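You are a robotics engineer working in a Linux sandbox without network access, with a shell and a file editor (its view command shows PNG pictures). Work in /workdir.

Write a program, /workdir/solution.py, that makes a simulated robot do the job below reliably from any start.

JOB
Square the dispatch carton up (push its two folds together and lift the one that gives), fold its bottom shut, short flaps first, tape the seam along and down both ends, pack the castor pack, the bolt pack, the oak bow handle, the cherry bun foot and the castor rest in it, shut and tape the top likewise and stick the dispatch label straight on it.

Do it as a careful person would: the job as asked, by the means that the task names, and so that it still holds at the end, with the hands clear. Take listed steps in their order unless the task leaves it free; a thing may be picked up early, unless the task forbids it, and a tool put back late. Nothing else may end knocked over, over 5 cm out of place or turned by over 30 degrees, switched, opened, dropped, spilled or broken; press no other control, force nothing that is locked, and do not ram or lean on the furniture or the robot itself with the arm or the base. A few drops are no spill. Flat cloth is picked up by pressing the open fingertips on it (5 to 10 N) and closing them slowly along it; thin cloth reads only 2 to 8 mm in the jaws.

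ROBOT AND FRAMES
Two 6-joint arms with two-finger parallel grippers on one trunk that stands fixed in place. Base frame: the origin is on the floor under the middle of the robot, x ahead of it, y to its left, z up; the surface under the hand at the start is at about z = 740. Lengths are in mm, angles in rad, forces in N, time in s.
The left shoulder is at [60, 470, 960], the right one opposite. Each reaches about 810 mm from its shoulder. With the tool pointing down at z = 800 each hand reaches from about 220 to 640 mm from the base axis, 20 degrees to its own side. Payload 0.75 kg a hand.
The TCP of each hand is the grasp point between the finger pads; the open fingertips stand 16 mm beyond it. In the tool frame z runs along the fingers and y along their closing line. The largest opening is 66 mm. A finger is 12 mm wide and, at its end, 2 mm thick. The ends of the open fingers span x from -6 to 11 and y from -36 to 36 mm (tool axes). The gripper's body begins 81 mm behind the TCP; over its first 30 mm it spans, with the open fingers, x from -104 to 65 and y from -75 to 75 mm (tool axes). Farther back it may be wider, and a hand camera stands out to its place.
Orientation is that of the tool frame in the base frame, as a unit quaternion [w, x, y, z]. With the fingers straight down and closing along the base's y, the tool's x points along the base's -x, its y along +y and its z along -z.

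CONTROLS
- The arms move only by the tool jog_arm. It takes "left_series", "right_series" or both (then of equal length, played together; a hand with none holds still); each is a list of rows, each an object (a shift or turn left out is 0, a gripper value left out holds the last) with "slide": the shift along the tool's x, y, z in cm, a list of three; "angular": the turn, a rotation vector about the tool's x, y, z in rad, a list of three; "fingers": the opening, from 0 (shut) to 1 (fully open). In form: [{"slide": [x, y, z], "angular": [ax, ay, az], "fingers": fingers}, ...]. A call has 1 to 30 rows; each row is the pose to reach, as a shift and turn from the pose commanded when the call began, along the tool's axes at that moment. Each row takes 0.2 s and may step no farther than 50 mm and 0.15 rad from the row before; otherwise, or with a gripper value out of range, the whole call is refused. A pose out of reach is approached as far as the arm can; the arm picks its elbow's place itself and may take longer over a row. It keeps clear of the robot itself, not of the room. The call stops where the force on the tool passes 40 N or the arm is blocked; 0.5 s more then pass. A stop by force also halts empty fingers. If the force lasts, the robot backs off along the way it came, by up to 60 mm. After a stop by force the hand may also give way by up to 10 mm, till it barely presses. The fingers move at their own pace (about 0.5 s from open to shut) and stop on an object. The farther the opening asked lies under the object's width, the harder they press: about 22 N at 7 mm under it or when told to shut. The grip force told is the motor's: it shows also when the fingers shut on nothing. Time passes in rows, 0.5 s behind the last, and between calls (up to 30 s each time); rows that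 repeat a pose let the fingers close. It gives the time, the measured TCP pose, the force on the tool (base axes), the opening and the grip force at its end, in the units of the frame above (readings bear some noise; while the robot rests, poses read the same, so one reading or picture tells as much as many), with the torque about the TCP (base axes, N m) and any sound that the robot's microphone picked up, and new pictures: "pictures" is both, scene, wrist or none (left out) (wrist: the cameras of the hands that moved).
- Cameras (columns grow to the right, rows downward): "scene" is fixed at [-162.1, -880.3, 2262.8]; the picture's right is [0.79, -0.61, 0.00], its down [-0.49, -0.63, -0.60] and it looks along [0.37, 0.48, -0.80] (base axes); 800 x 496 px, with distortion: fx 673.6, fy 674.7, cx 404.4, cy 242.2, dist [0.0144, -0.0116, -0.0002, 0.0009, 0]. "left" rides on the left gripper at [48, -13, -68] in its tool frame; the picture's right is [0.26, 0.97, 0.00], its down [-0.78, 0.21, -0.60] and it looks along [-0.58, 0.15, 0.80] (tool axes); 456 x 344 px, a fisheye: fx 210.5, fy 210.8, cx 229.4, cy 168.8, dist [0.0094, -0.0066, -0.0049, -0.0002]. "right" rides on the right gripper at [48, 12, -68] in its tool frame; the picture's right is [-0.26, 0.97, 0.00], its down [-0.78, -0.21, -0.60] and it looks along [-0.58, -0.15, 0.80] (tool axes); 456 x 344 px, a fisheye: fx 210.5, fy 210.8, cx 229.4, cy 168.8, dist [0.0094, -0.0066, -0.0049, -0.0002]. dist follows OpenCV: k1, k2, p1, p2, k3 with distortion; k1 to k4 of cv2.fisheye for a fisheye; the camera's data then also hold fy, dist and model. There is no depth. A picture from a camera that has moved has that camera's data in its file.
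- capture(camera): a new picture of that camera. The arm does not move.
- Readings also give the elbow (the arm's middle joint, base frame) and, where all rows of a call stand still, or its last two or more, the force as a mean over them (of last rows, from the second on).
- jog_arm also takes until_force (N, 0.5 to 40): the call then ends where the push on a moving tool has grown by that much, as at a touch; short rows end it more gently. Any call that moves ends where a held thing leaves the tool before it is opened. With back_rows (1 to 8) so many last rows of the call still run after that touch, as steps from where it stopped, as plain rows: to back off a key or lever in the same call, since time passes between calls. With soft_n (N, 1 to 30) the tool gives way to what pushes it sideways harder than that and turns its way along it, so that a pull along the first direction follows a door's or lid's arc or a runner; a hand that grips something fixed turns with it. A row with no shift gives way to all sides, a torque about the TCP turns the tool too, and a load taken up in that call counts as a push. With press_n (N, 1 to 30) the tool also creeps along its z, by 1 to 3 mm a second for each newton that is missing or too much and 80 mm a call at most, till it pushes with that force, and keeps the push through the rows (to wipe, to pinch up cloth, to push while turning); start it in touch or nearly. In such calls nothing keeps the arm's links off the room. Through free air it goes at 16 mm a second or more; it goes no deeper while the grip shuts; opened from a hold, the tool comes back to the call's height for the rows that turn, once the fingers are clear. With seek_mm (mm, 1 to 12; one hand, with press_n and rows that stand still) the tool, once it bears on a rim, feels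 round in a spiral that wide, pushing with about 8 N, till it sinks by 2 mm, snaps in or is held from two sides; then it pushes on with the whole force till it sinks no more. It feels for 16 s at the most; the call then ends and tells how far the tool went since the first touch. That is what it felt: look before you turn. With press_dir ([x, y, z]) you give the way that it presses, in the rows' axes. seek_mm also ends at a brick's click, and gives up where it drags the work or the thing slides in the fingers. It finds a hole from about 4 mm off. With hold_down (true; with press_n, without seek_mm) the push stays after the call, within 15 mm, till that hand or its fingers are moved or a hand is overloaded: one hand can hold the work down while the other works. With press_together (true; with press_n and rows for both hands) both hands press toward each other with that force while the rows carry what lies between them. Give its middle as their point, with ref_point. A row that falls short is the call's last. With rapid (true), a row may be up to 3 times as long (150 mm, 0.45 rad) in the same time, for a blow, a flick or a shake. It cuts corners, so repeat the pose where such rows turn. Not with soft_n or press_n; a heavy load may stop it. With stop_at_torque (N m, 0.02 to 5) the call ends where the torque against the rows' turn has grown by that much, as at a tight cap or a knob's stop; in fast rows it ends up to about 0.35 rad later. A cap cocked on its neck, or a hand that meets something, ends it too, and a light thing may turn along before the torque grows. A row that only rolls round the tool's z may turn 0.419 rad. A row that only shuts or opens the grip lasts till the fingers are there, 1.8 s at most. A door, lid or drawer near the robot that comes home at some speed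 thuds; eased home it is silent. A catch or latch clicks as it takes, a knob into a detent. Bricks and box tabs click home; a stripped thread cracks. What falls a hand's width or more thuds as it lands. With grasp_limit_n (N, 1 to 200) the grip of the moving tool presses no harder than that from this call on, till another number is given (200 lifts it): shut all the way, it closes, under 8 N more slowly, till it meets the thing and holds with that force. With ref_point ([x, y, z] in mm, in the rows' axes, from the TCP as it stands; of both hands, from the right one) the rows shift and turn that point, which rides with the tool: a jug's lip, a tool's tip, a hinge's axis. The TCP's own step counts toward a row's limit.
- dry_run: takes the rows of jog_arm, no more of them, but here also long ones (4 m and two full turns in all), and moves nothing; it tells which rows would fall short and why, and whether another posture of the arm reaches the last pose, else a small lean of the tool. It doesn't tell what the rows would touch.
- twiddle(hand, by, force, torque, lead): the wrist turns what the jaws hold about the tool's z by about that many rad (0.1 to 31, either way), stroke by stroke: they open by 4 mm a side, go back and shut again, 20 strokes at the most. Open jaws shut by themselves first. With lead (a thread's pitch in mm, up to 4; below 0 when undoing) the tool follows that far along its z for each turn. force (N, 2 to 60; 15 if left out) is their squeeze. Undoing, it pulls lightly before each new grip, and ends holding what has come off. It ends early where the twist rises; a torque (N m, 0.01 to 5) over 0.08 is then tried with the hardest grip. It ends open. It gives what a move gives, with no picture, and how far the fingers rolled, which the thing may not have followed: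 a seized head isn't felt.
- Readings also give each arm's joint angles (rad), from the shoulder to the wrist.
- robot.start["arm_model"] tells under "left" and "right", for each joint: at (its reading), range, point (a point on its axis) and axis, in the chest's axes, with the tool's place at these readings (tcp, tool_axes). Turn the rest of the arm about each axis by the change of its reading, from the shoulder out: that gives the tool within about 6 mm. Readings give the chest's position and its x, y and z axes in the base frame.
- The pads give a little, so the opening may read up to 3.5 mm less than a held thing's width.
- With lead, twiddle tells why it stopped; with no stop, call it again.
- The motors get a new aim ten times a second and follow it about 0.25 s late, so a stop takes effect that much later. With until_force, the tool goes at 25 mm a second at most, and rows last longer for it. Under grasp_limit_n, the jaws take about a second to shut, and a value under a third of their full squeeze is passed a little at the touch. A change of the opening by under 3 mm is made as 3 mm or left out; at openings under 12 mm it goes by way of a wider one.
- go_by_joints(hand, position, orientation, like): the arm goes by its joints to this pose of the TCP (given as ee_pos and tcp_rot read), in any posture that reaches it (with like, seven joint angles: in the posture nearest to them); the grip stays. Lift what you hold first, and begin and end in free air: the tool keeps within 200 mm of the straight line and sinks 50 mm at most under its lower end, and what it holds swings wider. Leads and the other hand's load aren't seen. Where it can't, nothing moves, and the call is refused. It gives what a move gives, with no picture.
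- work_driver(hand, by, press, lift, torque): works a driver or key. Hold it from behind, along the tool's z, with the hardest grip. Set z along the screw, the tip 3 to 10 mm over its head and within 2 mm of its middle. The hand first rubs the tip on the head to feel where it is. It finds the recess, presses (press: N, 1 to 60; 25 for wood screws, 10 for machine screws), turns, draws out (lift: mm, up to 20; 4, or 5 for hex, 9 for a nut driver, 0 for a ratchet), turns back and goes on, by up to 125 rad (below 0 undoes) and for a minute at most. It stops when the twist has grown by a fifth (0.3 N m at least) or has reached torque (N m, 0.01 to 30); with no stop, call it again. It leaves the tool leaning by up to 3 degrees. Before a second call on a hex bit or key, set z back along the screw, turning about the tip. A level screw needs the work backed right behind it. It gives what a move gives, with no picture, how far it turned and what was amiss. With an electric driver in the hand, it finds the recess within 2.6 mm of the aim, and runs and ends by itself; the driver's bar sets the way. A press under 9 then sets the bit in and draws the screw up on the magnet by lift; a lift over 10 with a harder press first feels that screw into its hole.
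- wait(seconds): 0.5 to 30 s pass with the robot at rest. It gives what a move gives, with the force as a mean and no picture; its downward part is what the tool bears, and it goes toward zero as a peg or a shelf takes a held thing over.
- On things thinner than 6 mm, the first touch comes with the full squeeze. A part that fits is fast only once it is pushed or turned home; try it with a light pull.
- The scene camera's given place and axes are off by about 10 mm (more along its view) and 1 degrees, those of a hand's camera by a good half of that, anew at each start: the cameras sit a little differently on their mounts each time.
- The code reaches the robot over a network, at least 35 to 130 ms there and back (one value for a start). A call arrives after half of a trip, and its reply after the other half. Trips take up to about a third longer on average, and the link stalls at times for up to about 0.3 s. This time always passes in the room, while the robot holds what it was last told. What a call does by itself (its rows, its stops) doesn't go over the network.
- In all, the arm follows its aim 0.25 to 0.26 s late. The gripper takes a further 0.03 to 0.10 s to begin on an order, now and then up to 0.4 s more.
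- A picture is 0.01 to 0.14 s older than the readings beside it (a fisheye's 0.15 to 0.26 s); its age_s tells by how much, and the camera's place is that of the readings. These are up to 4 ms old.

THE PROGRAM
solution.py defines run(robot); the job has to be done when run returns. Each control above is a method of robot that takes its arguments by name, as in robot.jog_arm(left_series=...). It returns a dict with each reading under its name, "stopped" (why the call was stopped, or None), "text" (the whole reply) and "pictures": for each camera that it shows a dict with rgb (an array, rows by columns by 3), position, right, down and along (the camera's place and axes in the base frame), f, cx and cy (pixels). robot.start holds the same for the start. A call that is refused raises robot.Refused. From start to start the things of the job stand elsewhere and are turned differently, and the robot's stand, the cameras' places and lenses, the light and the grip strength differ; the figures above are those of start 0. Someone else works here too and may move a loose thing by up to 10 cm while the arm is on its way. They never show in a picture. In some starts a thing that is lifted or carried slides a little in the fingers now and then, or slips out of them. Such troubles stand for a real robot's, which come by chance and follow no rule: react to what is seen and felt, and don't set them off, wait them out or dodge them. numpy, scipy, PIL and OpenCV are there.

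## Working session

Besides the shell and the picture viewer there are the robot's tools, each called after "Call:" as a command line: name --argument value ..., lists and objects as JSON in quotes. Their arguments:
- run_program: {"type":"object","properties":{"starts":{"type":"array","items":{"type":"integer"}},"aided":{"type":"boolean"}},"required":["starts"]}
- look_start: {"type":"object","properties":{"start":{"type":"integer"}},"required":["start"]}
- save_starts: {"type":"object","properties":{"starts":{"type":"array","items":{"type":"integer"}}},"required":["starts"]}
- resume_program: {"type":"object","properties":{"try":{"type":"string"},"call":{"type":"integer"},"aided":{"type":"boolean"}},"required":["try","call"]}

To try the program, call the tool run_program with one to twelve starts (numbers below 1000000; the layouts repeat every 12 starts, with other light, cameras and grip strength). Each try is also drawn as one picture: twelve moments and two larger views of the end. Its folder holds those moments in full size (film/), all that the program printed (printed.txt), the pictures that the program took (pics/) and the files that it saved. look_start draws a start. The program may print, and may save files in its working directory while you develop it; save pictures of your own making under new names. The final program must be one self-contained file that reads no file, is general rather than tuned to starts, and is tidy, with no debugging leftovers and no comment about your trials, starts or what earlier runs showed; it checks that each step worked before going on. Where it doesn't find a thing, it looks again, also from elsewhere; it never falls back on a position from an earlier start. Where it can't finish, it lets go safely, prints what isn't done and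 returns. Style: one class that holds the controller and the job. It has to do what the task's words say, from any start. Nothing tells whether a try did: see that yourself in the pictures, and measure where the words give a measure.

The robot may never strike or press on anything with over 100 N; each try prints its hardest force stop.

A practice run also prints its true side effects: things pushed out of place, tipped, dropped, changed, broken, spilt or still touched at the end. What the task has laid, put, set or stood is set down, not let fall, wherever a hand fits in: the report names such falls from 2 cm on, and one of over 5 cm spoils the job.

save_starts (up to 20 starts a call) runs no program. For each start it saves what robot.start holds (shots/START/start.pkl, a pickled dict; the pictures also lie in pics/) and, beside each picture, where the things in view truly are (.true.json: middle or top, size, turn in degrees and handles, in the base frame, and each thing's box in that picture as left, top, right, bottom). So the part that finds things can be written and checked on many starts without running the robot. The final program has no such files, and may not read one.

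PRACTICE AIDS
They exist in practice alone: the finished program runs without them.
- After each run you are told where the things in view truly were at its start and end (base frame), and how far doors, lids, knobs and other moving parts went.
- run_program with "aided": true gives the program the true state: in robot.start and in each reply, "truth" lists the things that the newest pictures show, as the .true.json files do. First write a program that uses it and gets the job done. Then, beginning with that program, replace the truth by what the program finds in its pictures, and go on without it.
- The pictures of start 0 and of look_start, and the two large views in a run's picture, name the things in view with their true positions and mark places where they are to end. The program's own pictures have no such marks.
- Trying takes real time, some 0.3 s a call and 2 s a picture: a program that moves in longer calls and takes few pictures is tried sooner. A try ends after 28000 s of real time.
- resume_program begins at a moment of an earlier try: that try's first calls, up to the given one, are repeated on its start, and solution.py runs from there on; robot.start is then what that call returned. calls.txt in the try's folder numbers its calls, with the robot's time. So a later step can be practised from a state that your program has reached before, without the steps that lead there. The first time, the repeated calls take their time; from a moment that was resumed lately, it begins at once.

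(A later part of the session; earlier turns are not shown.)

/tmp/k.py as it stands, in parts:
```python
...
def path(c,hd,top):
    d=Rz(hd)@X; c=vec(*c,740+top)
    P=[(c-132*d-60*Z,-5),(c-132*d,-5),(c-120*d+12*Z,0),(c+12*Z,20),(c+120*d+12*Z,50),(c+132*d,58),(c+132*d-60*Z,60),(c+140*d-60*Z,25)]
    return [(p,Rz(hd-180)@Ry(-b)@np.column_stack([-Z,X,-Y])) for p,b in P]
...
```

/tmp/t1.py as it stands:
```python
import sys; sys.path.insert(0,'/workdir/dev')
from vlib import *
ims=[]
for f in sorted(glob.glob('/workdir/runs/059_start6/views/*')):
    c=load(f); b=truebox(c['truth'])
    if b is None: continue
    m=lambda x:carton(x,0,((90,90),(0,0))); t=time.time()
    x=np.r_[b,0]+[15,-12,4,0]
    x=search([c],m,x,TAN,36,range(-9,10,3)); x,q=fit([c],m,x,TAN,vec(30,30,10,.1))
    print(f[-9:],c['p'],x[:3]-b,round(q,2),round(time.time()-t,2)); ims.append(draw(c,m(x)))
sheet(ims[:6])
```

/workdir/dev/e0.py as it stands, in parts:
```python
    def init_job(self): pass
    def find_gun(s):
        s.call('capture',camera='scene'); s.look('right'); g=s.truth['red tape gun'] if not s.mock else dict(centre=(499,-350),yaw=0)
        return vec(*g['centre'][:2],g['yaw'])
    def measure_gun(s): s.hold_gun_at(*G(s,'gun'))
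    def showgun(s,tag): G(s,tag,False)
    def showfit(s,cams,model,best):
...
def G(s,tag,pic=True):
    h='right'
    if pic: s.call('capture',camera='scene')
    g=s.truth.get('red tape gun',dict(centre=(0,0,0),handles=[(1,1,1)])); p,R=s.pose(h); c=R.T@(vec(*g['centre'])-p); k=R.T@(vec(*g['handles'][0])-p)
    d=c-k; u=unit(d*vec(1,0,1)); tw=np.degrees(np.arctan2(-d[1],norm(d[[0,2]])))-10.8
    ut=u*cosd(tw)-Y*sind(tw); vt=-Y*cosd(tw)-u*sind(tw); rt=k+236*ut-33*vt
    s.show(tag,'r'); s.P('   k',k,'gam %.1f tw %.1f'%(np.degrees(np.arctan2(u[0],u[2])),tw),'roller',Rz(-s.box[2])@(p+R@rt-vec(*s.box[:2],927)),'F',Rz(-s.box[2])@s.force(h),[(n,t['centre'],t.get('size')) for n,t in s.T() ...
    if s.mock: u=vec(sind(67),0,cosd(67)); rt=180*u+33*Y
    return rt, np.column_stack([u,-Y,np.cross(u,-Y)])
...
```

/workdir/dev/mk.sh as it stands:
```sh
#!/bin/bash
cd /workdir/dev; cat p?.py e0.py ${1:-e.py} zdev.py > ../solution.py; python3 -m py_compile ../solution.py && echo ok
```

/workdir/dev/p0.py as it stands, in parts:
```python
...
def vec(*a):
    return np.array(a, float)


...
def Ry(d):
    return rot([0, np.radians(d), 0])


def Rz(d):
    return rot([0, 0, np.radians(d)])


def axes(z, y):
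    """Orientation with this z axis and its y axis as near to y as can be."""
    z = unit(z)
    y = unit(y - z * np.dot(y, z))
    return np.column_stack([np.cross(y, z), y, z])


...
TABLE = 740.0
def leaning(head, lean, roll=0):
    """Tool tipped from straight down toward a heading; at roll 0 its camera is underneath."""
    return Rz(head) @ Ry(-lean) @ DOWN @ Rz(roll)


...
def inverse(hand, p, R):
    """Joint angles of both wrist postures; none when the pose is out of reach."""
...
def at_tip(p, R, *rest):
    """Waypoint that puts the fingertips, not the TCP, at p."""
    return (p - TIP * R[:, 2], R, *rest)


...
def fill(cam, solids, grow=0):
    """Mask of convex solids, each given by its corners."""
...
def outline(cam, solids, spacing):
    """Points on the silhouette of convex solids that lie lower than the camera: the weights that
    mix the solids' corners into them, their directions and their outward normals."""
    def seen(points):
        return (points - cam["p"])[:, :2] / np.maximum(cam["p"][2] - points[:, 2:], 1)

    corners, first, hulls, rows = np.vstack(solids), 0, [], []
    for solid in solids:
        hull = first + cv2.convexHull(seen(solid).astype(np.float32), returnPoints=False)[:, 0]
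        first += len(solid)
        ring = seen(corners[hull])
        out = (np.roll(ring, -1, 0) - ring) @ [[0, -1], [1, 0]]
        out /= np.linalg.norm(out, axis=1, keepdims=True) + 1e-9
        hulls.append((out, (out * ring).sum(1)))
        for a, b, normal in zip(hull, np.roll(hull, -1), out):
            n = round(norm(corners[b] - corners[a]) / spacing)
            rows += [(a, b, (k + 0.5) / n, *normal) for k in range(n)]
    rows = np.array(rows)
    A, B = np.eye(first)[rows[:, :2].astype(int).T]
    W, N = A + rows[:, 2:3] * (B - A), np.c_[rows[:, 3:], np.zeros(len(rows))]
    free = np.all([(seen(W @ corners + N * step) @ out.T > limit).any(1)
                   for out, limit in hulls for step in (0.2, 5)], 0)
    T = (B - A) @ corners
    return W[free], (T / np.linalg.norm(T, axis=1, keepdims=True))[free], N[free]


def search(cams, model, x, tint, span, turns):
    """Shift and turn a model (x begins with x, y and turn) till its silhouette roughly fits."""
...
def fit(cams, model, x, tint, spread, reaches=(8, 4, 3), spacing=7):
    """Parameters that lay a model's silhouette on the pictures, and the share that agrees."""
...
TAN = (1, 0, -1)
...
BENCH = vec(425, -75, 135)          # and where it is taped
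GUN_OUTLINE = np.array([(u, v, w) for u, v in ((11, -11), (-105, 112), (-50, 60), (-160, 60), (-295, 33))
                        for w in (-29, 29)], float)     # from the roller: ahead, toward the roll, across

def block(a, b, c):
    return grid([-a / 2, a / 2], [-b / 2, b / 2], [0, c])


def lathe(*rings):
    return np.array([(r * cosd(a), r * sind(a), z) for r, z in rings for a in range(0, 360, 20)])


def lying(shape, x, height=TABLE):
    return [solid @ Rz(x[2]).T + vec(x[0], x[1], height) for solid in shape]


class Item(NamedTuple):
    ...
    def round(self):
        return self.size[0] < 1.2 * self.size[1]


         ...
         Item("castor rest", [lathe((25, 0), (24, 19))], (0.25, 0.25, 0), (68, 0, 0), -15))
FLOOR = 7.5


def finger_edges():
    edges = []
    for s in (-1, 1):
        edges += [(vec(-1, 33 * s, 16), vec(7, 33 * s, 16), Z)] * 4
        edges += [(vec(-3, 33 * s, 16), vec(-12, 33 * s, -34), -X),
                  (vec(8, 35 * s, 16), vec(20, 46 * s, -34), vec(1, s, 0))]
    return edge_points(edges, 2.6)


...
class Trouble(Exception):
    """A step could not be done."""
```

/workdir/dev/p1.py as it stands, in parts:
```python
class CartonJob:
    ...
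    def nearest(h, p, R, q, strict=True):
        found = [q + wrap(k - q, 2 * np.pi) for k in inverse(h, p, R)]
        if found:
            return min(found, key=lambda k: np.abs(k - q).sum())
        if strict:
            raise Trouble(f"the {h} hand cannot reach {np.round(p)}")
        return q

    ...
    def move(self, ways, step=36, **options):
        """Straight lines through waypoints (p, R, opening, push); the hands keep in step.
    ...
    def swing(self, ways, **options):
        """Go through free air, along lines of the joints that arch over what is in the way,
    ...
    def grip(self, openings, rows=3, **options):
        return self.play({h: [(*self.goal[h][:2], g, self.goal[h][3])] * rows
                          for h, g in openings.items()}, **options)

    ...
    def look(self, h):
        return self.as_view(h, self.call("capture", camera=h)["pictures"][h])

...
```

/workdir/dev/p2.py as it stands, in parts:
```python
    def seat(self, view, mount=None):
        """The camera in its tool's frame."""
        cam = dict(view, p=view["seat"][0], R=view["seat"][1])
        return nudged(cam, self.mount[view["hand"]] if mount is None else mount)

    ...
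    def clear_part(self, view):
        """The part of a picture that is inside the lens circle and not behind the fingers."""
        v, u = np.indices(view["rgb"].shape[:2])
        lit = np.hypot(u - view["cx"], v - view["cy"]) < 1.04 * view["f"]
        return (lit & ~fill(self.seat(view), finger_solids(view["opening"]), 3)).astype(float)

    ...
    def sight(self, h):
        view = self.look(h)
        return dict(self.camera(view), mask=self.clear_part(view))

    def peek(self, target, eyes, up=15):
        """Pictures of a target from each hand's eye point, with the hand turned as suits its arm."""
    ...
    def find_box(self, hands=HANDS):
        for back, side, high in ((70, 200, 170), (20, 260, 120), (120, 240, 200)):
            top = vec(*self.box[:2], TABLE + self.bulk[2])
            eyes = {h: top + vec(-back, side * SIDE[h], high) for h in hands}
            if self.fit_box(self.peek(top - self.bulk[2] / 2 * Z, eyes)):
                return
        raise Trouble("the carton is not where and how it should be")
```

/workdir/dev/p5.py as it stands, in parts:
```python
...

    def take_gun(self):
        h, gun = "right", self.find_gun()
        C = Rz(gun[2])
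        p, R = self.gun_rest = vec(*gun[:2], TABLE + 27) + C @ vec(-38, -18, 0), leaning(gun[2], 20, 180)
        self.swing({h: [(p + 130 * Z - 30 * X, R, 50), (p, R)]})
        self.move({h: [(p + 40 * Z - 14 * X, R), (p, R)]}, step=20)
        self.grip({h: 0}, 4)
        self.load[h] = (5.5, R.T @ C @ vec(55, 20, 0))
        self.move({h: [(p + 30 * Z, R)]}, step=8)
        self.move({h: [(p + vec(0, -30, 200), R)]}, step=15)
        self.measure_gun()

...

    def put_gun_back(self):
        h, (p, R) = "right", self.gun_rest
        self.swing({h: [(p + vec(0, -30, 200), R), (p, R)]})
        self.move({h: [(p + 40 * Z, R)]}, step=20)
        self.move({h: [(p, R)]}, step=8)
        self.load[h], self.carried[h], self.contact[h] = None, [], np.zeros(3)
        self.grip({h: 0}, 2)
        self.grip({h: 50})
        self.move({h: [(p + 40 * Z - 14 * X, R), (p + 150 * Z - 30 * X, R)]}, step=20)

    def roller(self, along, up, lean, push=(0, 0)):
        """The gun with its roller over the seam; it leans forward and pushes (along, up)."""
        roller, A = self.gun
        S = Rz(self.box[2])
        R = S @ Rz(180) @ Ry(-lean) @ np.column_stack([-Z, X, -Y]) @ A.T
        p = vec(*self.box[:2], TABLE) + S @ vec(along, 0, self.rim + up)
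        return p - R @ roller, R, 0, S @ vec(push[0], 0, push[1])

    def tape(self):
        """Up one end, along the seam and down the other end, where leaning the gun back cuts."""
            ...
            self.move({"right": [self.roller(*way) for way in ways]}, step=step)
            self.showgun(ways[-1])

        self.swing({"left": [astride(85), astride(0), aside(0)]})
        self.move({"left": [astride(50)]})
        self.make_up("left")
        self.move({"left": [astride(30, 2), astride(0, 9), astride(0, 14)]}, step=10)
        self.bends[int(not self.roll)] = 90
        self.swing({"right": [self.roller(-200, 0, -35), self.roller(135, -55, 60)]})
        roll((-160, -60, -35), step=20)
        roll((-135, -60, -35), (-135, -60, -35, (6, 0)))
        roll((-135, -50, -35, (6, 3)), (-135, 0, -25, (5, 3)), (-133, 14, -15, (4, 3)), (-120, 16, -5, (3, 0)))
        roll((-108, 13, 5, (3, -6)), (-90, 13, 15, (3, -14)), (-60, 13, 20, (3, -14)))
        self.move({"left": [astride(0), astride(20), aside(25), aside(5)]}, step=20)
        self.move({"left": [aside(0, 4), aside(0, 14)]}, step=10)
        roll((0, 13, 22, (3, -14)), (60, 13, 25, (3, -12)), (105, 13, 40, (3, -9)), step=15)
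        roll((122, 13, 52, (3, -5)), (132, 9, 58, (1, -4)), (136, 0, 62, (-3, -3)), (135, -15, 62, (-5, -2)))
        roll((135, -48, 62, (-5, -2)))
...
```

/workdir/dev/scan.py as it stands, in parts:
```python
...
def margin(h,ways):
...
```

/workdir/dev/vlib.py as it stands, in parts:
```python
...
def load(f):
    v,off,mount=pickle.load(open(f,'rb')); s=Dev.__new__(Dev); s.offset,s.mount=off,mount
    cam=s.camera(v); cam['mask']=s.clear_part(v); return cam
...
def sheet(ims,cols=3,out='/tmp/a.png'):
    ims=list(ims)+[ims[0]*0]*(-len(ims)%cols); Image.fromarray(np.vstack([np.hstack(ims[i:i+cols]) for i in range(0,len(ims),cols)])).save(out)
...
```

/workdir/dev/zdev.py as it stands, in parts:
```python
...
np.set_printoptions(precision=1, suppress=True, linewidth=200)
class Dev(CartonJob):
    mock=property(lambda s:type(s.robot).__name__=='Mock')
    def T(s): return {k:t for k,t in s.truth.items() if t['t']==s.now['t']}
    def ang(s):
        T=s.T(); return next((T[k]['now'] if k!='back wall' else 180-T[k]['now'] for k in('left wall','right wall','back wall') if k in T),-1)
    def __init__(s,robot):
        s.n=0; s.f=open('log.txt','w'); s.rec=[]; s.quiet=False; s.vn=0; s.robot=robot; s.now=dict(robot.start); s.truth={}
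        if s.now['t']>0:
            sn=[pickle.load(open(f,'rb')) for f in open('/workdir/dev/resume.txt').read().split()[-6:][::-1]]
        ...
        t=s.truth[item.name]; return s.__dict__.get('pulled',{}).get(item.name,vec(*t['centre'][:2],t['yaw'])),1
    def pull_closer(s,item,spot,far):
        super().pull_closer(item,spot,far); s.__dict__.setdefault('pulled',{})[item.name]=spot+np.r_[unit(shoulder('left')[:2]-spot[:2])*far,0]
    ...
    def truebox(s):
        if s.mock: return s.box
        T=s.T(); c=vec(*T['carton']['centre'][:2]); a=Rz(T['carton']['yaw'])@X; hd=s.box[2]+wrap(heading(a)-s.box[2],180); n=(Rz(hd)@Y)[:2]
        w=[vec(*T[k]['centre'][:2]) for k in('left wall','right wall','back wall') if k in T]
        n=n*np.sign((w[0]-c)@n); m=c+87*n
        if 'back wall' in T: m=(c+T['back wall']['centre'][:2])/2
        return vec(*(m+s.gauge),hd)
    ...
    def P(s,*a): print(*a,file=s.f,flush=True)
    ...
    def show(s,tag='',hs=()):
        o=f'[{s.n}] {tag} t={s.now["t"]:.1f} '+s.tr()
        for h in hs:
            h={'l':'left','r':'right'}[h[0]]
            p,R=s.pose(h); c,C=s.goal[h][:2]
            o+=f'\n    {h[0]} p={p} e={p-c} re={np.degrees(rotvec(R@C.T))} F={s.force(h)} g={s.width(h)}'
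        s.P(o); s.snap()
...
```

```bash
cd /workdir && dev/lg
```

```text
resumed 249 1.0
 fit 252 [401.9 -11.8 91.1 0.8] q0.76 err [-5.1 3.7 2.1] [-1.3 1 -1 ] [2.3 -1.3 -0.6]
[255] 140 t=513.9 C[493, -17, 792] y-91 t90 lt=147 rt=147 
 l p=[401 81.9 818.2] e=[1 -5.1 5.3] re=[-0.8 -0.6 -0.3] F=[-1 -4.2 2.6] g=0.0
 r p=[405.1 -104.7 816.9] e=[1.4 5.9 4 ] re=[0.9 -0.7 0.1] F=[-1.7 3.3 2.9] g=0.0
 fit 259 [399.9 -12 90.9 0.8] q0.71 err [-5.1 3.5 1.9] [-3.4 2.4 -2.6] [-0.6 -0.7 0.6]
[259] short t=520.6 C[492, -17, 792] y-91 t90 lt=87 rt=87 
pc [-1, -59, 24] y-1 t0 | pb [-8, 1, 20] y-2 t3 | ho [4, 56, 22] y-1 t0 | fc [5, 0, 54] y-26 t3 | rc [65, -1, 17] y1 t0
[262] squeeze t=530.7 C[494, -16, 792] y-91 t90 lt=87 rt=87 
 l p=[400.5 127.4 835.8] e=[2.8 1 0.9] re=[0 0.2 0.5] F=[-2.5 10.8 3.9] g=0.0
 r p=[405.4 -151.1 834.7] e=[3.2 -0.6 -0.1] re=[0.1 0.1 -0.5] F=[-3.1 -10.9 3.4] g=0.0
[264] down t=533.9 C[491, -24, 792] y-47 t90 lt=87 rt=87 
 l p=[331.5 26 834.1] e=[-1.3 -0.5 -0.8] re=[0.3 -0 -0.1] F=[-8 9.6 3.1] g=0.0
 r p=[521.4 -179.2 836 ] e=[4.2 -2.6 1.1] re=[0 -0.6 -0.3] F=[2.9 -7.7 1.1] g=0.0
 fit 268 [423.5 -80.7 134.3 0.3] q0.74 err [-5.5 3.3 1.3] [-2.8 2.9 -0 ] [0.8 0 0.3]
[268] bench t=541.6 C[492, -24, 792] y-47 t90 lt=87 rt=87 
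pc [-1, -59, 24] y0 t0 | pb [-7, 1, 20] y-1 t3 | ho [3, 57, 22] y0 t0 | fc [6, 0, 54] y-26 t3 | rc [64, 0, 17] y1 t0
[272] (8, 66, 10, 3) t=550.8 C[491, -25, 794] y-47 t91 ft=9 lt=87 rt=87 
[273] (28, 64, 27, 3.7) t=551.8 C[491, -27, 795] y-47 t91 ft=12 lt=87 rt=87 
[274] (45, 53, 45, 3.7) t=552.8 C[489, -27, 794] y-47 t90 ft=40 lt=87 rt=87 
[275] (57, 38, 60, 3.7) t=553.9 C[488, -26, 793] y-46 t90 ft=57 lt=88 rt=88 
[276] (61, 22, 75, 4) t=554.9 C[488, -26, 793] y-46 t90 ft=75 lt=89 rt=89 
[277] flat t=556.1 C[488, -26, 792] y-46 t90 ft=90 lt=90 rt=90 
 l p=[416.6 -46.5 860.3] e=[-9.8 -4.9 -1.9] re=[-0.2 0 0.6] F=[1.6 0.3 14.1] g=0.0
[279] (8, 66, 10, 3) t=560.6 C[488, -26, 792] y-46 t90 bat=13 ft=90 lt=90 rt=90 
[280] (28, 64, 27, 3.7) t=561.6 C[488, -26, 792] y-46 t90 bat=30 ft=90 lt=90 rt=90 
[281] (45, 53, 45, 3.7) t=562.6 C[488, -26, 792] y-46 t90 bat=47 ft=90 lt=90 rt=90 
[282] (57, 38, 60, 3.7) t=563.7 C[488, -26, 792] y-46 t90 bat=63 ft=90 lt=90 rt=90 
[283] (61, 22, 75, 4) t=564.7 C[488, -26, 792] y-46 t90 bat=74 ft=90 lt=90 rt=90 
[284] flat t=566.0 C[488, -26, 792] y-46 t90 bat=90 ft=90 lt=90 rt=90 
 r p=[413 -120.1 858.6] e=[1.4 -2.6 -3.5] re=[0.3 -0 -0 ] F=[-0.5 3.3 11.3] g=0.0
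 fit 289 [418.4 -81.3 134.5 -1.6] q0.78 err [-7.1 4.7 0.5] [-0.6 0.7 -0.1] [0.7 -0.5 -0.1]
[289] long t=575.8 C[488, -26, 792] y-46 t90 bat=51 ft=53 lt=88 rt=88 
[297] end t=584.4 C[488, -26, 792] y-46 t90 bat=51 ft=53 lt=88 rt=88 
real 133 s, sim 584 s
```

```bash
cd /workdir; cat > /tmp/t5.py <<'E'
import sys; sys.path.insert(0,'/workdir/dev')
from vlib import *
fs=sorted(glob.glob('/workdir/runs/061_start6/views/*'))
print([f[-9:-4] for f in fs])
ims=[cv2.resize(load(f)['rgb'],None,fx=1.5,fy=1.5,interpolation=cv2.INTER_CUBIC) for f in fs[-4:]]
sheet(ims,2)
c=load(fs[-1]); print({k:v for k,v in c['truth'].items() if 'label' in k or 'gun' in k})
E
python3 /tmp/t5.py
```

```text
['251_l', '252_r', '258_l', '259_r', '267_l', '268_r', '288_l', '289_r', '291_r', '293_r', '295_r', '297_r']
{'label': {'name': 'dispatch label', 'centre': [575.0, -490.0, 815.0], 'size': [76.0, 114.0, 0.0], 'yaw': -90.0, 'tilt': 0, 'foot_top_z': [814.0, 816.0], 't': 584.4}, 'red tape gun': {'name': 'red tape gun', 'centre': [500.0, -356.0, 769.0], 'size': [307.0, 125.0, 58.0], 'yaw': -2.0, 'tilt': 0, 'foot_top_z': [740.0, 798.0], 'handles': [[406.0, -371.0, 769.0]], 't': 584.4}, 'label feeder': {'name': 'label feeder', 'centre': [601.0, -490.0, 777.0], 'size': [120.0, 118.0, 75.0], 'yaw': -90.0, 'tilt': 0, 'foot_top_z': [740.0, 815.0], 't': 584.4}}
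```

View /tmp/a.png

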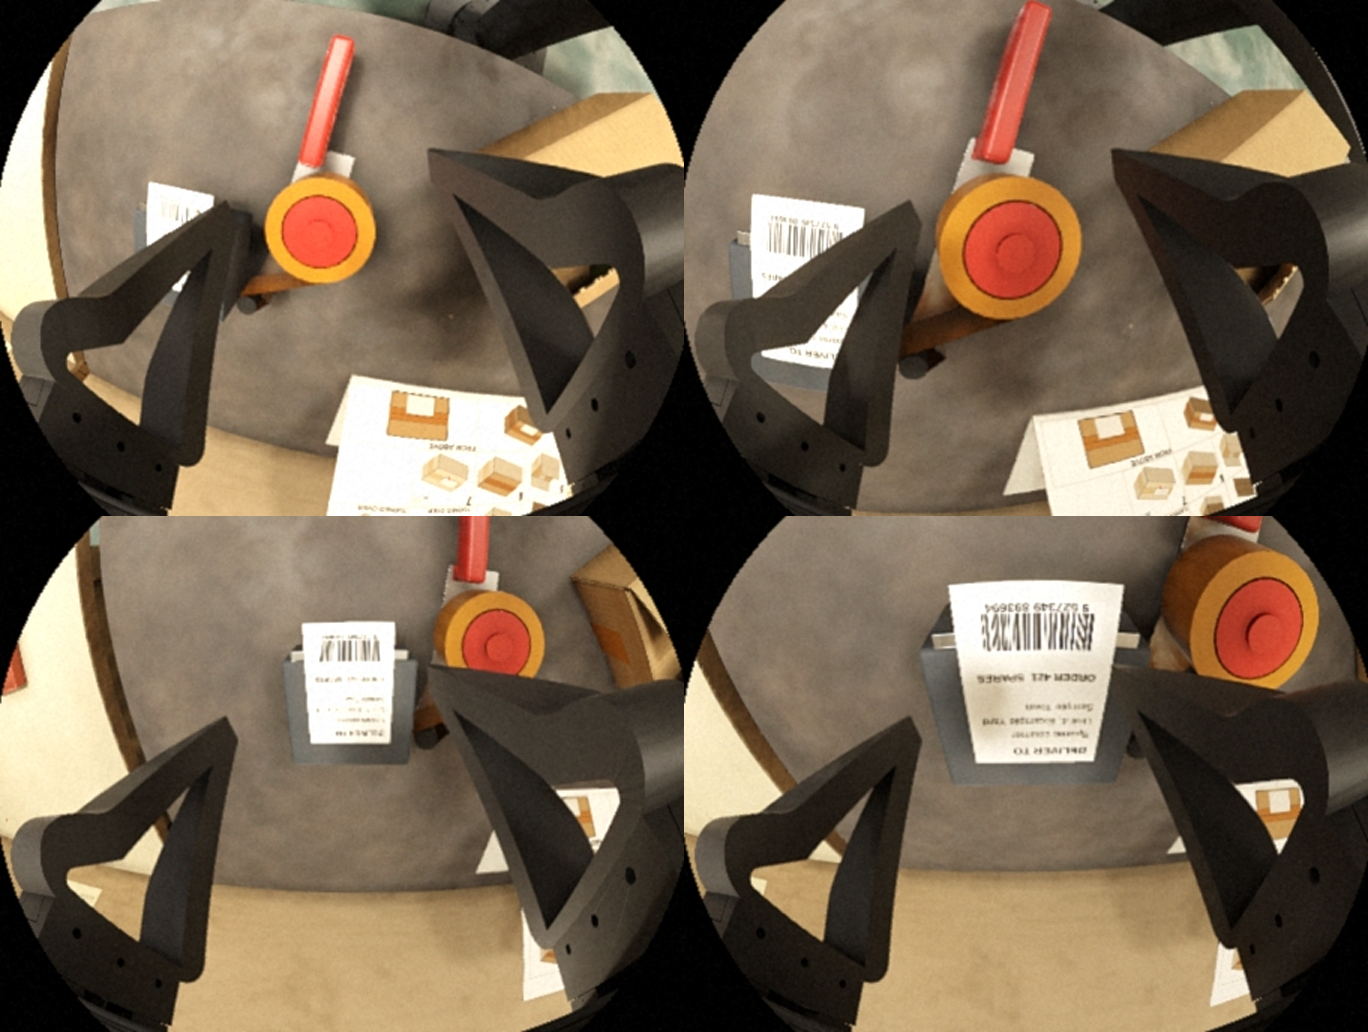

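```bash
cd /workdir && cat > /tmp/t6.py <<'E'
import sys,json; sys.path.insert(0,'/workdir/dev')
from vlib import *
from scan import margin
fs=sorted(glob.glob('/workdir/runs/061_start6/views/*'))[-4:]; cams=[load(f) for f in fs]
def gun(x):
    return lying([lathe((x[3],5),(x[3],x[4]))+vec(-105,59,0), block(x[5],x[6],x[7])+vec(x[8],33,29-x[7]/2)],x)
x0=vec(500+142-8,-356-51-2,-2,53.5,53,130,20,28,-230)
x,q=fit(cams[:3],gun,x0,TAN,vec(20,20,5,5,5,10,5,5,10),(8,4,3),5); print(x,q)
lab=lambda x:lying([block(x[4],x[5],.5)],x,x[3])
y,q=fit(cams[2:],lab,vec(568,-487,0,815,114,76),(.3,.3,.3),vec(20,20,5,5,.1,.1),(8,4,3),5); print(y,q)
for k in range(12):
    T={t['name']:t for f in glob.glob(f'/workdir/shots/{k}/pics/*.true.json') for t in json.load(open(f))['things']}
    l=T.get('dispatch label'); g=T.get('red tape gun')
    if not l: print(k,'no label'); continue
    hd=l['yaw']+90; c=vec(*l['centre']); o=''
    for turn in (0,-45,45):
      for tau in (20,35):
        tip=c+Rz(hd)@vec(-43,-26*np.sign(turn),0)
        r=[margin('right',[at_tip(tip-40*R[:,2],R),at_tip(tip,R)])[0] for R in (leaning(hd+turn,90-tau,90),leaning(hd+turn,90-tau,-90))]
        w=tip-216*leaning(hd+turn,90-tau,90)[:,2]
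        o+=f' {turn}/{tau}:{r}'+(f'w{w.round().astype(int).tolist()}' if turn==0 and tau==20 else '')
    print(k,l['centre'][:2],hd,'gun',g and g['centre'][:2],o)
E
python3 /tmp/t6.py
```

```text
[ 642.1 -398.6    0.    53.8   57.6  127.2   19.    39.8 -229.4] 0.9553990610328639
[ 576.5 -480.5    1.3  816.3  114.1   76.8] 0.9932432432432432
0 [462.0, -498.0] 4.0 gun None  0/20:[14, 14]w[217, -515, 889] 0/35:[17, 17] -45/20:[33, 33] -45/35:[33, 33] 45/20:[36, 36] 45/35:[46, 46]
1 [418.0, -533.0] 14.0 gun None  0/20:[18, 18]w[179, -593, 889] 0/35:[19, 19] -45/20:[14, 14] -45/35:[14, 14] 45/20:[33, 33] 45/35:[43, 43]
2 [678.0, -512.0] 8.0 gun None  0/20:[30, 30]w[434, -546, 889] 0/35:[35, 35] -45/20:[26, 26] -45/35:[32, 32] 45/20:[14, 14] 45/35:[20, 20]
3 [580.0, -527.0] -4.0 gun None  0/20:[35, 35]w[335, -510, 889] 0/35:[40, 40] -45/20:[31, 31] -45/35:[39, 39] 45/20:[30, 30] 45/35:[37, 37]
4 [411.0, -520.0] 5.0 gun None  0/20:[9, 9]w[166, -541, 889] 0/35:[10, 10] -45/20:[22, 22] -45/35:[21, 21] 45/20:[37, 37] 45/35:[44, 44]
5 [630.0, -521.0] -2.0 gun None  0/20:[35, 35]w[384, -512, 889] 0/35:[41, 41] -45/20:[28, 28] -45/35:[34, 34] 45/20:[25, 25] 45/35:[31, 31]
6 [575.0, -490.0] 0.0 gun None  0/20:[33, 33]w[329, -490, 889] 0/35:[38, 38] -45/20:[32, 32] -45/35:[39, 39] 45/20:[30, 30] 45/35:[38, 38]
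7 [606.0, -395.0] -5.0 gun None  0/20:[35, 35]w[361, -374, 889] 0/35:[43, 43] -45/20:[22, 22] -45/35:[29, 29] 45/20:[33, 33] 45/35:[40, 40]
8 [547.0, -513.0] 2.0 gun None  0/20:[29, 29]w[301, -522, 889] 0/35:[33, 33] -45/20:[35, 35] -45/35:[44, 44] 45/20:[31, 31] 45/35:[38, 38]
9 [738.0, -459.0] 16.0 gun None  0/20:[24, 24]w[502, -527, 889] 0/35:[27, 27] -45/20:[21, 21] -45/35:[25, 25] 45/20:[-1, -1] 45/35:[3, 3]
10 [525.0, -490.0] 0.0 gun None  0/20:[24, 24]w[279, -490, 889] 0/35:[28, 28] -45/20:[35, 35] -45/35:[44, 44] 45/20:[34, 34] 45/35:[42, 42]
11 [444.0, -547.0] 27.0 gun None  0/20:[36, 36]w[225, -659, 889] 0/35:[35, 35] -45/20:[10, 10] -45/35:[12, 12] 45/20:[25, 25] 45/35:[34, 34]
```

```bash
cd /workdir && grep -h -E 'roller' runs/05[245]_start6/log.txt | sed 's/\[ */[/g; s/  */ /g' | cut -c1-150; grep -h ' r p=' runs/054_start6/log.txt | sed 's/\[ */[/g; s/  */ /g' | cut -c1-150; ls runs/05[456]_start6/views
```

```text
 k [-52.7 -5.2 -34.2] gam 67.6 tw -1.2 roller [-162.6 1.8 -53.6] F [-3.5 -3.1 -5.1] []
 k [-52.9 -5. -32.3] gam 68.0 tw -0.4 roller [-133.7 -2.9 -58.6] F [-6.9 -2. -5.4] []
 k [-53.6 -3.6 -31.6] gam 68.1 tw 1.3 roller [-131.7 -6.1 4. ] F [-3.4 -0.3 -3.1] []
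 k [-52.6 -6.1 -28.6] gam 68.5 tw -0.7 roller [-108.2 -5.5 12.8] F [-2.4 -1.7 -2.8] []
 k [-52.9 -5.6 -26.1] gam 69.0 tw -0.6 roller [-82.2 -3.1 12.6] F [-1.9 -0.2 9.5] []
 k [-52.1 -5.8 -24.5] gam 68.9 tw -0.9 roller [-51. -5.1 11.8] F [-1.8 -1. 8.8] []
 k [-53.9 -0.3 -22.7] gam 69.3 tw 4.7 roller [48.1 -4.4 11.7] F [-2.3 1.9 6.4] []
 k [-55.6 0.4 -21.5] gam 70.1 tw 4.5 roller [101. -1.9 11.9] F [-2.2 2.6 4. ] []
 k [-52.7 -5.2 -22.9] gam 68.1 tw -0.6 roller [135.2 -5.5 -2.1] F [-1.8 3.2 -4.2] []
 k [-52.5 -9.5 -21.1] gam 69.0 tw -5.4 roller [136.3 -5.2 -32.5] F [2.5 1.8 -3.9] []
 k [-52.6 -10.1 -20.8] gam 69.2 tw -6.3 roller [137. -5.3 -75.1] F [4.9 -0.5 -2.2] []
 k [-52.5 -10.6 -21.2] gam 69.2 tw -6.1 roller [136.3 -4.4 -61.1] F [5. -0.6 -2.9] []
 k [-52.9 -10.4 -22.1] gam 68.6 tw -5.8 roller [137.3 -6.3 -64.4] F [4.6 -2.1 -4.4] []
 k [-52.9 -9.9 -21.9] gam 68.3 tw -5.7 roller [140.8 -9.7 -57.1] F [5.3 -3.8 -2.9] []
 k [-53.1 -11. -22.3] gam 68.5 tw -6.2 roller [147.2 -10.5 -53.6] F [5.1 -2.6 -1.4] []
 k [-53.1 -10.8 -23.1] gam 68.3 tw -6.0 roller [152.7 -10.2 -49.2] F [5.7 -2. -0.3] []
 k [-54.2 -10.8 -22.2] gam 69.2 tw -5.7 roller [156. -10.5 -43.2] F [6.1 -2.5 0.4] []
 k [-52.6 -6.9 -24.8] gam 66.0 tw -2.3 roller [166.8 -16.6 -52.5] F [-1.1 2.9 -3.9] []
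 k [-53.1 -6.5 -24.7] gam 65.9 tw -2.1 roller [201.1 -16.8 -41.6] F [-2.2 2.6 -4.8] []
 r p=[639.3 -308.5 996.6] e=[1.1 1.9 -3. ] re=[-0.1 0.2 -0.1] F=[4.7 0. -5.1] g=21.8
 r p=[621.5 -283.7 993.1] e=[0.2 3.1 -2.3] re=[0.2 0.5 -0.3] F=[6.5 -3. -5.4] g=21.8
 r p=[602.5 -267. 1075.2] e=[-1.1 4.4 4.8] re=[2.1 1.6 -0.8] F=[2.8 -2. -3.1] g=22.1
 r p=[545.5 -214.8 1111.5] e=[-5.1 10.5 -1.5] re=[1. 1. 1.] F=[2.9 -0.3 -2.8] g=21.8
 r p=[476.3 -162. 1118.5] e=[-5.6 3.6 2.4] re=[1.5 0.7 -0. ] F=[1.5 -1.1 9.5] g=21.8
 r p=[442.6 -132.3 1117.5] e=[-5.2 3.6 3.3] re=[1.9 1. -0. ] F=[2. -0.4 8.8] g=21.8
 r p=[342.1 -42.4 1107.6] e=[-3.7 4.8 -3.5] re=[0.1 0.9 0.4] F=[0.5 -2.9 6.4] g=22.8
 r p=[293.7 -2.7 1102.7] e=[-7. 5.4 -3.9] re=[1.1 1.4 0.2] F=[-0.1 -3.4 4. ] g=22.8
 r p=[244.6 38.1 1074.8] e=[-4.7 1.5 -7. ] re=[0.6 1.3 0. ] F=[-0.7 -3.6 -4.2] g=21.8
 r p=[234.7 51.4 1033.4] e=[5.6 -2.9 -4.9] re=[-0.2 0.9 -0.6] F=[-3.1 0.3 -3.9] g=22.8
 r p=[235.5 52. 991.3] e=[6.4 -2.3 -4. ] re=[-0.6 0.3 -0.9] F=[-3.4 3.6 -2.2] g=22.8
106_l.pkl
112_l.pkl
117_l.pkl
```

```bash
cd /workdir && python3 - <<'E'
s=open('dev/p0.py').read()
s=s.replace('''    """Points on the silhouette of convex solids that lie lower than the camera: the weights that
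    mix the solids' corners into them, their directions and their outward normals."""
    def seen(points):
        return (points - cam["p"])[:, :2] / np.maximum(cam["p"][2] - points[:, 2:], 1)

    corners, first, hulls, rows = np.vstack(solids), 0, [], []
''','''    """Points on the silhouette of convex solids: the weights that mix the solids' corners into
    them, their directions and their outward normals."""
    def seen(points):
        local = (points - cam["p"]) @ facing
        return local[:, :2] / np.maximum(local[:, 2:], 1)

    corners, first, hulls, rows = np.vstack(solids), 0, [], []
    facing = axes(corners.mean(0) - cam["p"], cam["R"][:, 1])
''')
s=s.replace("np.c_[rows[:, 3:], np.zeros(len(rows))]","rows[:, 3:] @ facing[:, :2].T")
a=s.index("GUN_OUTLINE = "); b=s.index("def block(")
s=s[:a].rstrip('\n')+"\n\n\n"+s[b:]
s=s.replace('''FLOOR = 7.5
''','''FLOOR = 7.5

# The tape gun about the place where it is gripped: ahead, toward the roll's side, and across.
GUN = [lathe((53.8, -22), (53.8, 28.5)) + vec(75, 26, 0), block(127, 19, 34) + vec(-49.5, 0, -17)]
ROLLER = vec(180, -33, 0)
GUN_OUTLINE = np.array([(u, v, w) for u, v in ((191, -44), (75, 79), (130, 27), (20, 27), (-115, 0))
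                        for w in (-29, 29)], float)
LABEL, LABEL_HEIGHT, WHITE = vec(114, 76), 815.0, (0, 0, 0.5)
''')
s=s.replace("for a in range(0, 360, 20)])","for a in range(0, 360, 15)])")
open('dev/p0.py','w').write(s)

s=open('dev/p5.py').read()
a=s.index("    def take_gun"); b=s.index("    def put_gun_back")
s=s[:a]+'''    def locate(self, cams, model, x, tint, span, turn):
        """Pose of a thing on the table within a span and a turn from x, and how well it fits."""
        if self.roll is not None:
            cams = [dict(cam, mask=cam["mask"] * ~fill(cam, self.solids, 5)) for cam in cams]
        if span > 40:
            x = search(cams, model, x, tint, span, np.arange(-turn, turn + 1, 8))
        x = search(cams, model, x, tint, 30, range(-8, 9, 4))
        return fit(cams, model, x, tint, vec(20, 20, 10), (8, 4, 3), 5)

    def find_thing(self, name, model, tint, places):
        """Look for a thing of the table's right part at one place after the other."""
        for x, y in places:
            eye = vec(np.clip(x - 40, 330, 500), y, 1090)
            cams = self.peek(vec(x, y, TABLE + 40), {"right": eye}, 18)
            spot, share = max((self.locate(cams, model, vec(x + ahead, y, 0), tint, 120, 48)
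                               for ahead in (-70, 70)), key=lambda found: found[1])
            self.P('   find', name, spot, share)
            if share > 0.65:
                return spot
        raise Trouble(f"the {name} was not found")

    def find_gun(self):
        return self.find_thing("tape gun", gun_solids, TAN, ((450, -350), (540, -330), (380, -400), (480, -480)))

    def take_gun(self):
        h, gun = "right", self.find_gun()

        def grasp():
            return vec(*gun[:2], TABLE + 27), leaning(gun[2], 20, 180)

        p, R = grasp()
        self.swing({h: [(p + 130 * Z - 10 * X, R, 50), (p, R)]}, hold=1)
        gun, share = self.locate([self.sight(h)], gun_solids, gun, TAN, 30, 0)
        self.P('   near', gun, share)
        p, R = self.gun_rest = grasp()
        self.move({h: [(p + 40 * Z - 14 * X, R), (p, R)]}, step=20)
        self.grip({h: 0}, 4)
        self.look(h)
        self.load[h] = (5.5, R.T @ Rz(gun[2]) @ vec(55, 20, 0))
        self.move({h: [(p + 30 * Z, R)]}, step=8)
        self.move({h: [(p + vec(0, -30, 200), R)]}, step=15)
        self.hold_gun_at(vec(0, 2, 68, 0))
        self.measure_gun()

    @staticmethod
    def gun_in_tool(x):
        """Place and axes of the gripped gun: x tells how far it has slid ahead and across, and its
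        angles to the fingers and to their pads."""
        A = Ry(x[2]) @ np.column_stack([Z, -Y, X]) @ Rz(x[3])
        return A @ vec(x[0], 0, x[1]), A

    def hold_gun_at(self, x):
        p, A = self.gun_in_tool(x)
        self.gun, self.gun_grip = (p + A @ ROLLER, A), x
        self.contact["right"], self.carried["right"] = self.gun[0], p + GUN_OUTLINE @ A.T

    def measure_gun(self):
        def model(x):
            p, A = self.gun_in_tool(x)
            return [p + solid @ A.T for solid in GUN]

        view = self.look("right")
        cam = dict(self.seat(view), mask=self.clear_part(view))
        x, share = max((fit([cam], model, self.gun_grip + (0, 0, turn, 0), TAN, vec(5, 5, 5, 2), (20, 10, 5), 3)
                        for turn in (0, -8, 8)), key=lambda found: found[1])
        self.P('   in hand', x, share); self.showgun('measured')

'''+s[b:]
open('dev/p5.py','w').write(s)
s=open('dev/p0.py').read()
s=s.replace('''def finger_edges():''','''def gun_solids(x):
    return lying(GUN, x, TABLE + 29)


def label_solids(x):
    return lying([block(*LABEL, 0.5)], x, LABEL_HEIGHT)


def finger_edges():''')
open('dev/p0.py','w').write(s)
s=open('dev/e0.py').read()
a=s.index("    def find_gun"); b=s.index("    def showgun")
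s=s[:a]+s[b:]
s=s.replace("Rz(-s.box[2])@(p+R@rt-vec(*s.box[:2],927))","Rz(-tb[2])@(vec(*g['handles'][0])+R@(rt-k)-vec(*tb[:2],TABLE+s.rim))").replace("    d=c-k;","    tb=s.tb\n    d=c-k;")
s=s.replace("s.show(tag,'r'); s.P('   k',k,'gam","s.show(tag); s.P('   gam")
open('dev/e0.py','w').write(s)
s=open('dev/zdev.py').read()
s=s.replace('''    def pull_closer(s''','''    def locate(s,cams,model,x,*a):
        if not s.mock: return super().locate(cams,model,x,*a)
        if model is gun_solids: return vec(*GUNS[s.layout]),1
        t=s.truth['label']; return vec(*t['centre'][:2],t['yaw']+90),1
    layout=6
    @property
    def tb(s):
        try: s._tb=s.truebox()
        except Exception: pass
        return s.__dict__.get('_tb',s.box)
    def pull_closer(s''')
s=s.replace("class Dev(","GUNS={6:(462,-372,-2)}\nclass Dev(")
open('dev/zdev.py','w').write(s)
E
cat > dev/e.py <<'E'
def exp(s):
    s.take_gun()
    s.swing({"right": [s.roller(-200, 130, -35)]}); s.measure_gun()
    s.tape(); s.measure_gun()
    s.put_gun_back(); s.find_box(); s.show('taped')
E
sh dev/mk.sh && python3 dev/mock.py runs/061_start6 297 && cat /tmp/mock/log.txt | grep -E 'mock|pull ' | grep -oE 'm-?[0-9]+( |$)' | tr -d '\n'; python3 /tmp/t1.py | head -3
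```

```text
ok
Traceback run:1408 exp:1324 tape:1138 roll:1126 move:591 play:1402 play:539 Trouble('the right arm cannot turn far enough at [ 473. -134. 1039.]')
real 0 s, sim 619 s

m29m22m36m36m30m12m43m42m38m33m35m33m35m61168_l.pkl [ 406.3  303.9 1057.8] [-3.5 -6.1  2.2] 0.48 0.11
177_l.pkl [585.9 342.9 893. ] [-5.5 -0.6  0.2] 0.65 0.13
181_l.pkl [586.6 345.6 887.1] [-1.6 -7.1  1.7] 0.74 0.11
```

```bash
cd /workdir && python3 - <<'E'
s=open('dev/p5.py').read()
s=s.replace('''        self.swing({"right": [self.roller(-200, 0, -35), self.roller(135, -55, 60)]})
''','''        self.swing({"right": [self.roller(*way) for way in (
            (-200, 0, -35), (-135, -60, -35), (-120, 16, -5), (-60, 13, 20), (60, 13, 25), (135, -48, 62))]})
''')
open('dev/p5.py','w').write(s)
E
sed -i 's/    s.swing({"right": \[s.roller(-200, 130, -35)\]}); s.measure_gun()/    pass/' dev/e.py; sed -i 's/^        roll((-160, -60, -35), step=20)/        self.measure_gun()\n&/' dev/p5.py
sh dev/mk.sh && python3 dev/mock.py runs/061_start6 297 && grep mock /tmp/mock/log.txt | cut -c1-100 | head -40
```

```text
ok
Traceback run:1410 exp:1326 tape:1140 roll:1126 move:591 play:1404 play:539 Trouble('the right arm cannot turn far enough at [ 473. -134. 1039.]')
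real 0 s, sim 617 s

  mock 298 r:[16, 16, 78, 3, 97, 1] m29
  mock 300 r:[17, 6, 118, -11, 38, -153] m22
  mock 302 r:[17, 25, 121, -24, 16, -139] m36
  mock 303 r:[17, 25, 121, -24, 16, -139] m36
  mock 305 r:[17, 21, 121, -18, 20, -145] m30
  mock 306 r:[12, 0, 110, -6, 50, -163] m12
  mock 308 l:[61, 28, 77, -12, 43, 22] m42
  mock 309 l:[61, 32, 79, -13, 39, 24] m38
  mock 310 l:[61, 37, 79, -15, 33, 26] m33
  mock 311 r:[-1, 35, 82, 87, 54, -74] m35
  mock 313 r:[3, 37, 92, 98, 52, -89] m33
  mock 314 r:[5, 35, 97, 102, 50, -92] m35
  mock 315 r:[21, 9, 107, 96, 24, -102] m61
```

```bash
cd /workdir && cat > /tmp/t7.py <<'E'
import sys; sys.path.insert(0,'/workdir/dev')
from vlib import *
s=Dev.__new__(Dev); s.contact={}; s.carried={}; s.hold_gun_at(vec(0,2,68,0))
W=[(-200,0,-35),(-135,-60,-35),(-135,0,-25),(-120,16,-5),(-90,13,15),(-60,13,20),(0,13,22),(60,13,25),(105,13,40),(122,13,52),(136,0,62),(135,-48,62),(136,-52,35),(185,30,35)]
def path(box,roll,W=W,n=6):
    s.box=vec(*box); s.roll=roll; out=[]
    P=[s.roller(*(vec(*a)+(vec(*b)-vec(*a))*k/n)) for a,b in zip(W,W[1:]) for k in range(n)]
    for q in inverse('right',*P[0][:2]):
        Q=[]
        for p in P: q=s.nearest('right',p[0],p[1],q,False); Q.append(q)
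        out.append(np.array(Q))
    return out
if __name__=='__main__':
  for roll in (180,0):
    for Q in path(BENCH,roll)[:1]:
        print(roll); print(np.degrees(Q[::6]).round().astype(int).T)
  for box in ((425,-75,135),(400,-75,135),(450,-75,135),(425,-40,135),(425,-100,135),(425,-75,125),(425,-75,145),(425,-75,155),(400,-50,145),(450,-50,145)):
    print(box,[[(round(np.degrees(min(map(joint_margin,Q)))),round(np.degrees(np.abs(Q[:,4]).min())),round(np.degrees(np.abs(np.diff(Q[:,3])).max()))) for Q in path(box,roll)] for roll in (180,0)])
E
python3 /tmp/t7.py
```

```text
180
[[  0   6  10  22  39  48  59  69  82  87  91  91  83]
 [ 31  27  17   6   1   1   2   7  18  27  36  39  23]
 [ 72  91  89  95 102 103 101  96  85  78  72  75  89]
 [ 77  90  78  63  -2 -53 -69 -73 -79 -83 -87 -91 -85]
 [ 56  49  43  27   9  13  22  33  50  58  64  64  48]
 [-57 -75 -66 -65 -14  34  51  56  52  45  41  49  66]]
0
[[   0    6   10   22   39   48   59   69   82   87   91   91   83]
 [  37   36   24   11    6    6    8   12   24   33   43   48   30]
 [  78   94   97  105  112  113  111  105   94   84   76   77   94]
 [  86  101   93   95  183  232  253  264  269  269  267  264  263]
 [  54   50   42   24    7   13   22   32   48   58   64   64   48]
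 [ -72  -91  -87 -100 -199 -249 -267 -276 -290 -300 -306 -300 -276]]
(425, -75, 135) [[(31, 9, 24), (-96, 9, 24)], [(-131, 7, 36), (22, 7, 36)]]
(400, -75, 135) [[(30, 9, 29), (-94, 9, 29)], [(-131, 7, 33), (22, 7, 33)]]
(450, -75, 135) [[(31, 9, 18), (-97, 9, 18)], [(-131, 6, 34), (22, 6, 34)]]
(425, -40, 135) [[(23, 11, 22), (-93, 11, 22)], [(-138, 4, 47), (15, 4, 47)]]
(425, -100, 135) [[(35, 8, 19), (-98, 8, 19)], [(-127, 8, 27), (26, 8, 27)]]
(425, -75, 125) [[(16, 10, 25), (-88, 10, 25)], [(-146, 6, 39), (9, 6, 39)]]
(425, -75, 145) [[(21, 7, 15), (-105, 7, 15)], [(-119, 8, 13), (18, 8, 13)]]
(425, -75, 155) [[], []]
(400, -50, 145) [[(28, 8, 13), (-101, 8, 13)], [(-124, 7, 15), (24, 7, 15)]]
(450, -50, 145) [[], [(-122, 6, 16), (8, 6, 16)]]
```

```bash
cd /workdir && cat > /tmp/t8.py <<'E'
import sys; sys.path.insert(0,'/tmp')
from t7 import *
for roll,gs in ((180,(45,52,58,62,68)),(0,(45,52,68,74,78,84,88))):
  for g in gs:
    s.hold_gun_at(vec(0,2,g,0)); print(roll,g,[max((round(np.degrees(min(map(joint_margin,Q)))),round(np.degrees(np.abs(Q[:,4]).min())),round(np.degrees(np.abs(np.diff(Q[:,3])).max()))) for Q in path(box,roll) or [np.zeros((2,6))]) for box in ((425,-75,135),(440,-90,138),(410,-60,132))])
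E
python3 /tmp/t8.py
```

```text
180 45 [(9, 46, 7), (-17, 0, 0), (5, 47, 7)]
180 52 [(21, 35, 8), (-17, 0, 0), (3, 36, 8)]
180 58 [(25, 25, 11), (22, 24, 9), (16, 26, 11)]
180 62 [(28, 19, 14), (27, 17, 11), (19, 20, 13)]
180 68 [(31, 9, 24), (31, 8, 12), (23, 10, 25)]
0 45 [(9, 31, 9), (-17, 0, 0), (7, 32, 9)]
0 52 [(14, 20, 14), (17, 19, 13), (3, 21, 13)]
0 68 [(22, 7, 36), (26, 7, 18), (16, 6, 37)]
0 74 [(24, 17, 14), (27, 17, 11), (18, 16, 14)]
0 78 [(24, 23, 9), (28, 24, 8), (19, 23, 9)]
0 84 [(25, 33, 6), (28, 34, 5), (21, 33, 6)]
0 88 [(26, 40, 4), (27, 40, 4), (21, 39, 4)]
```

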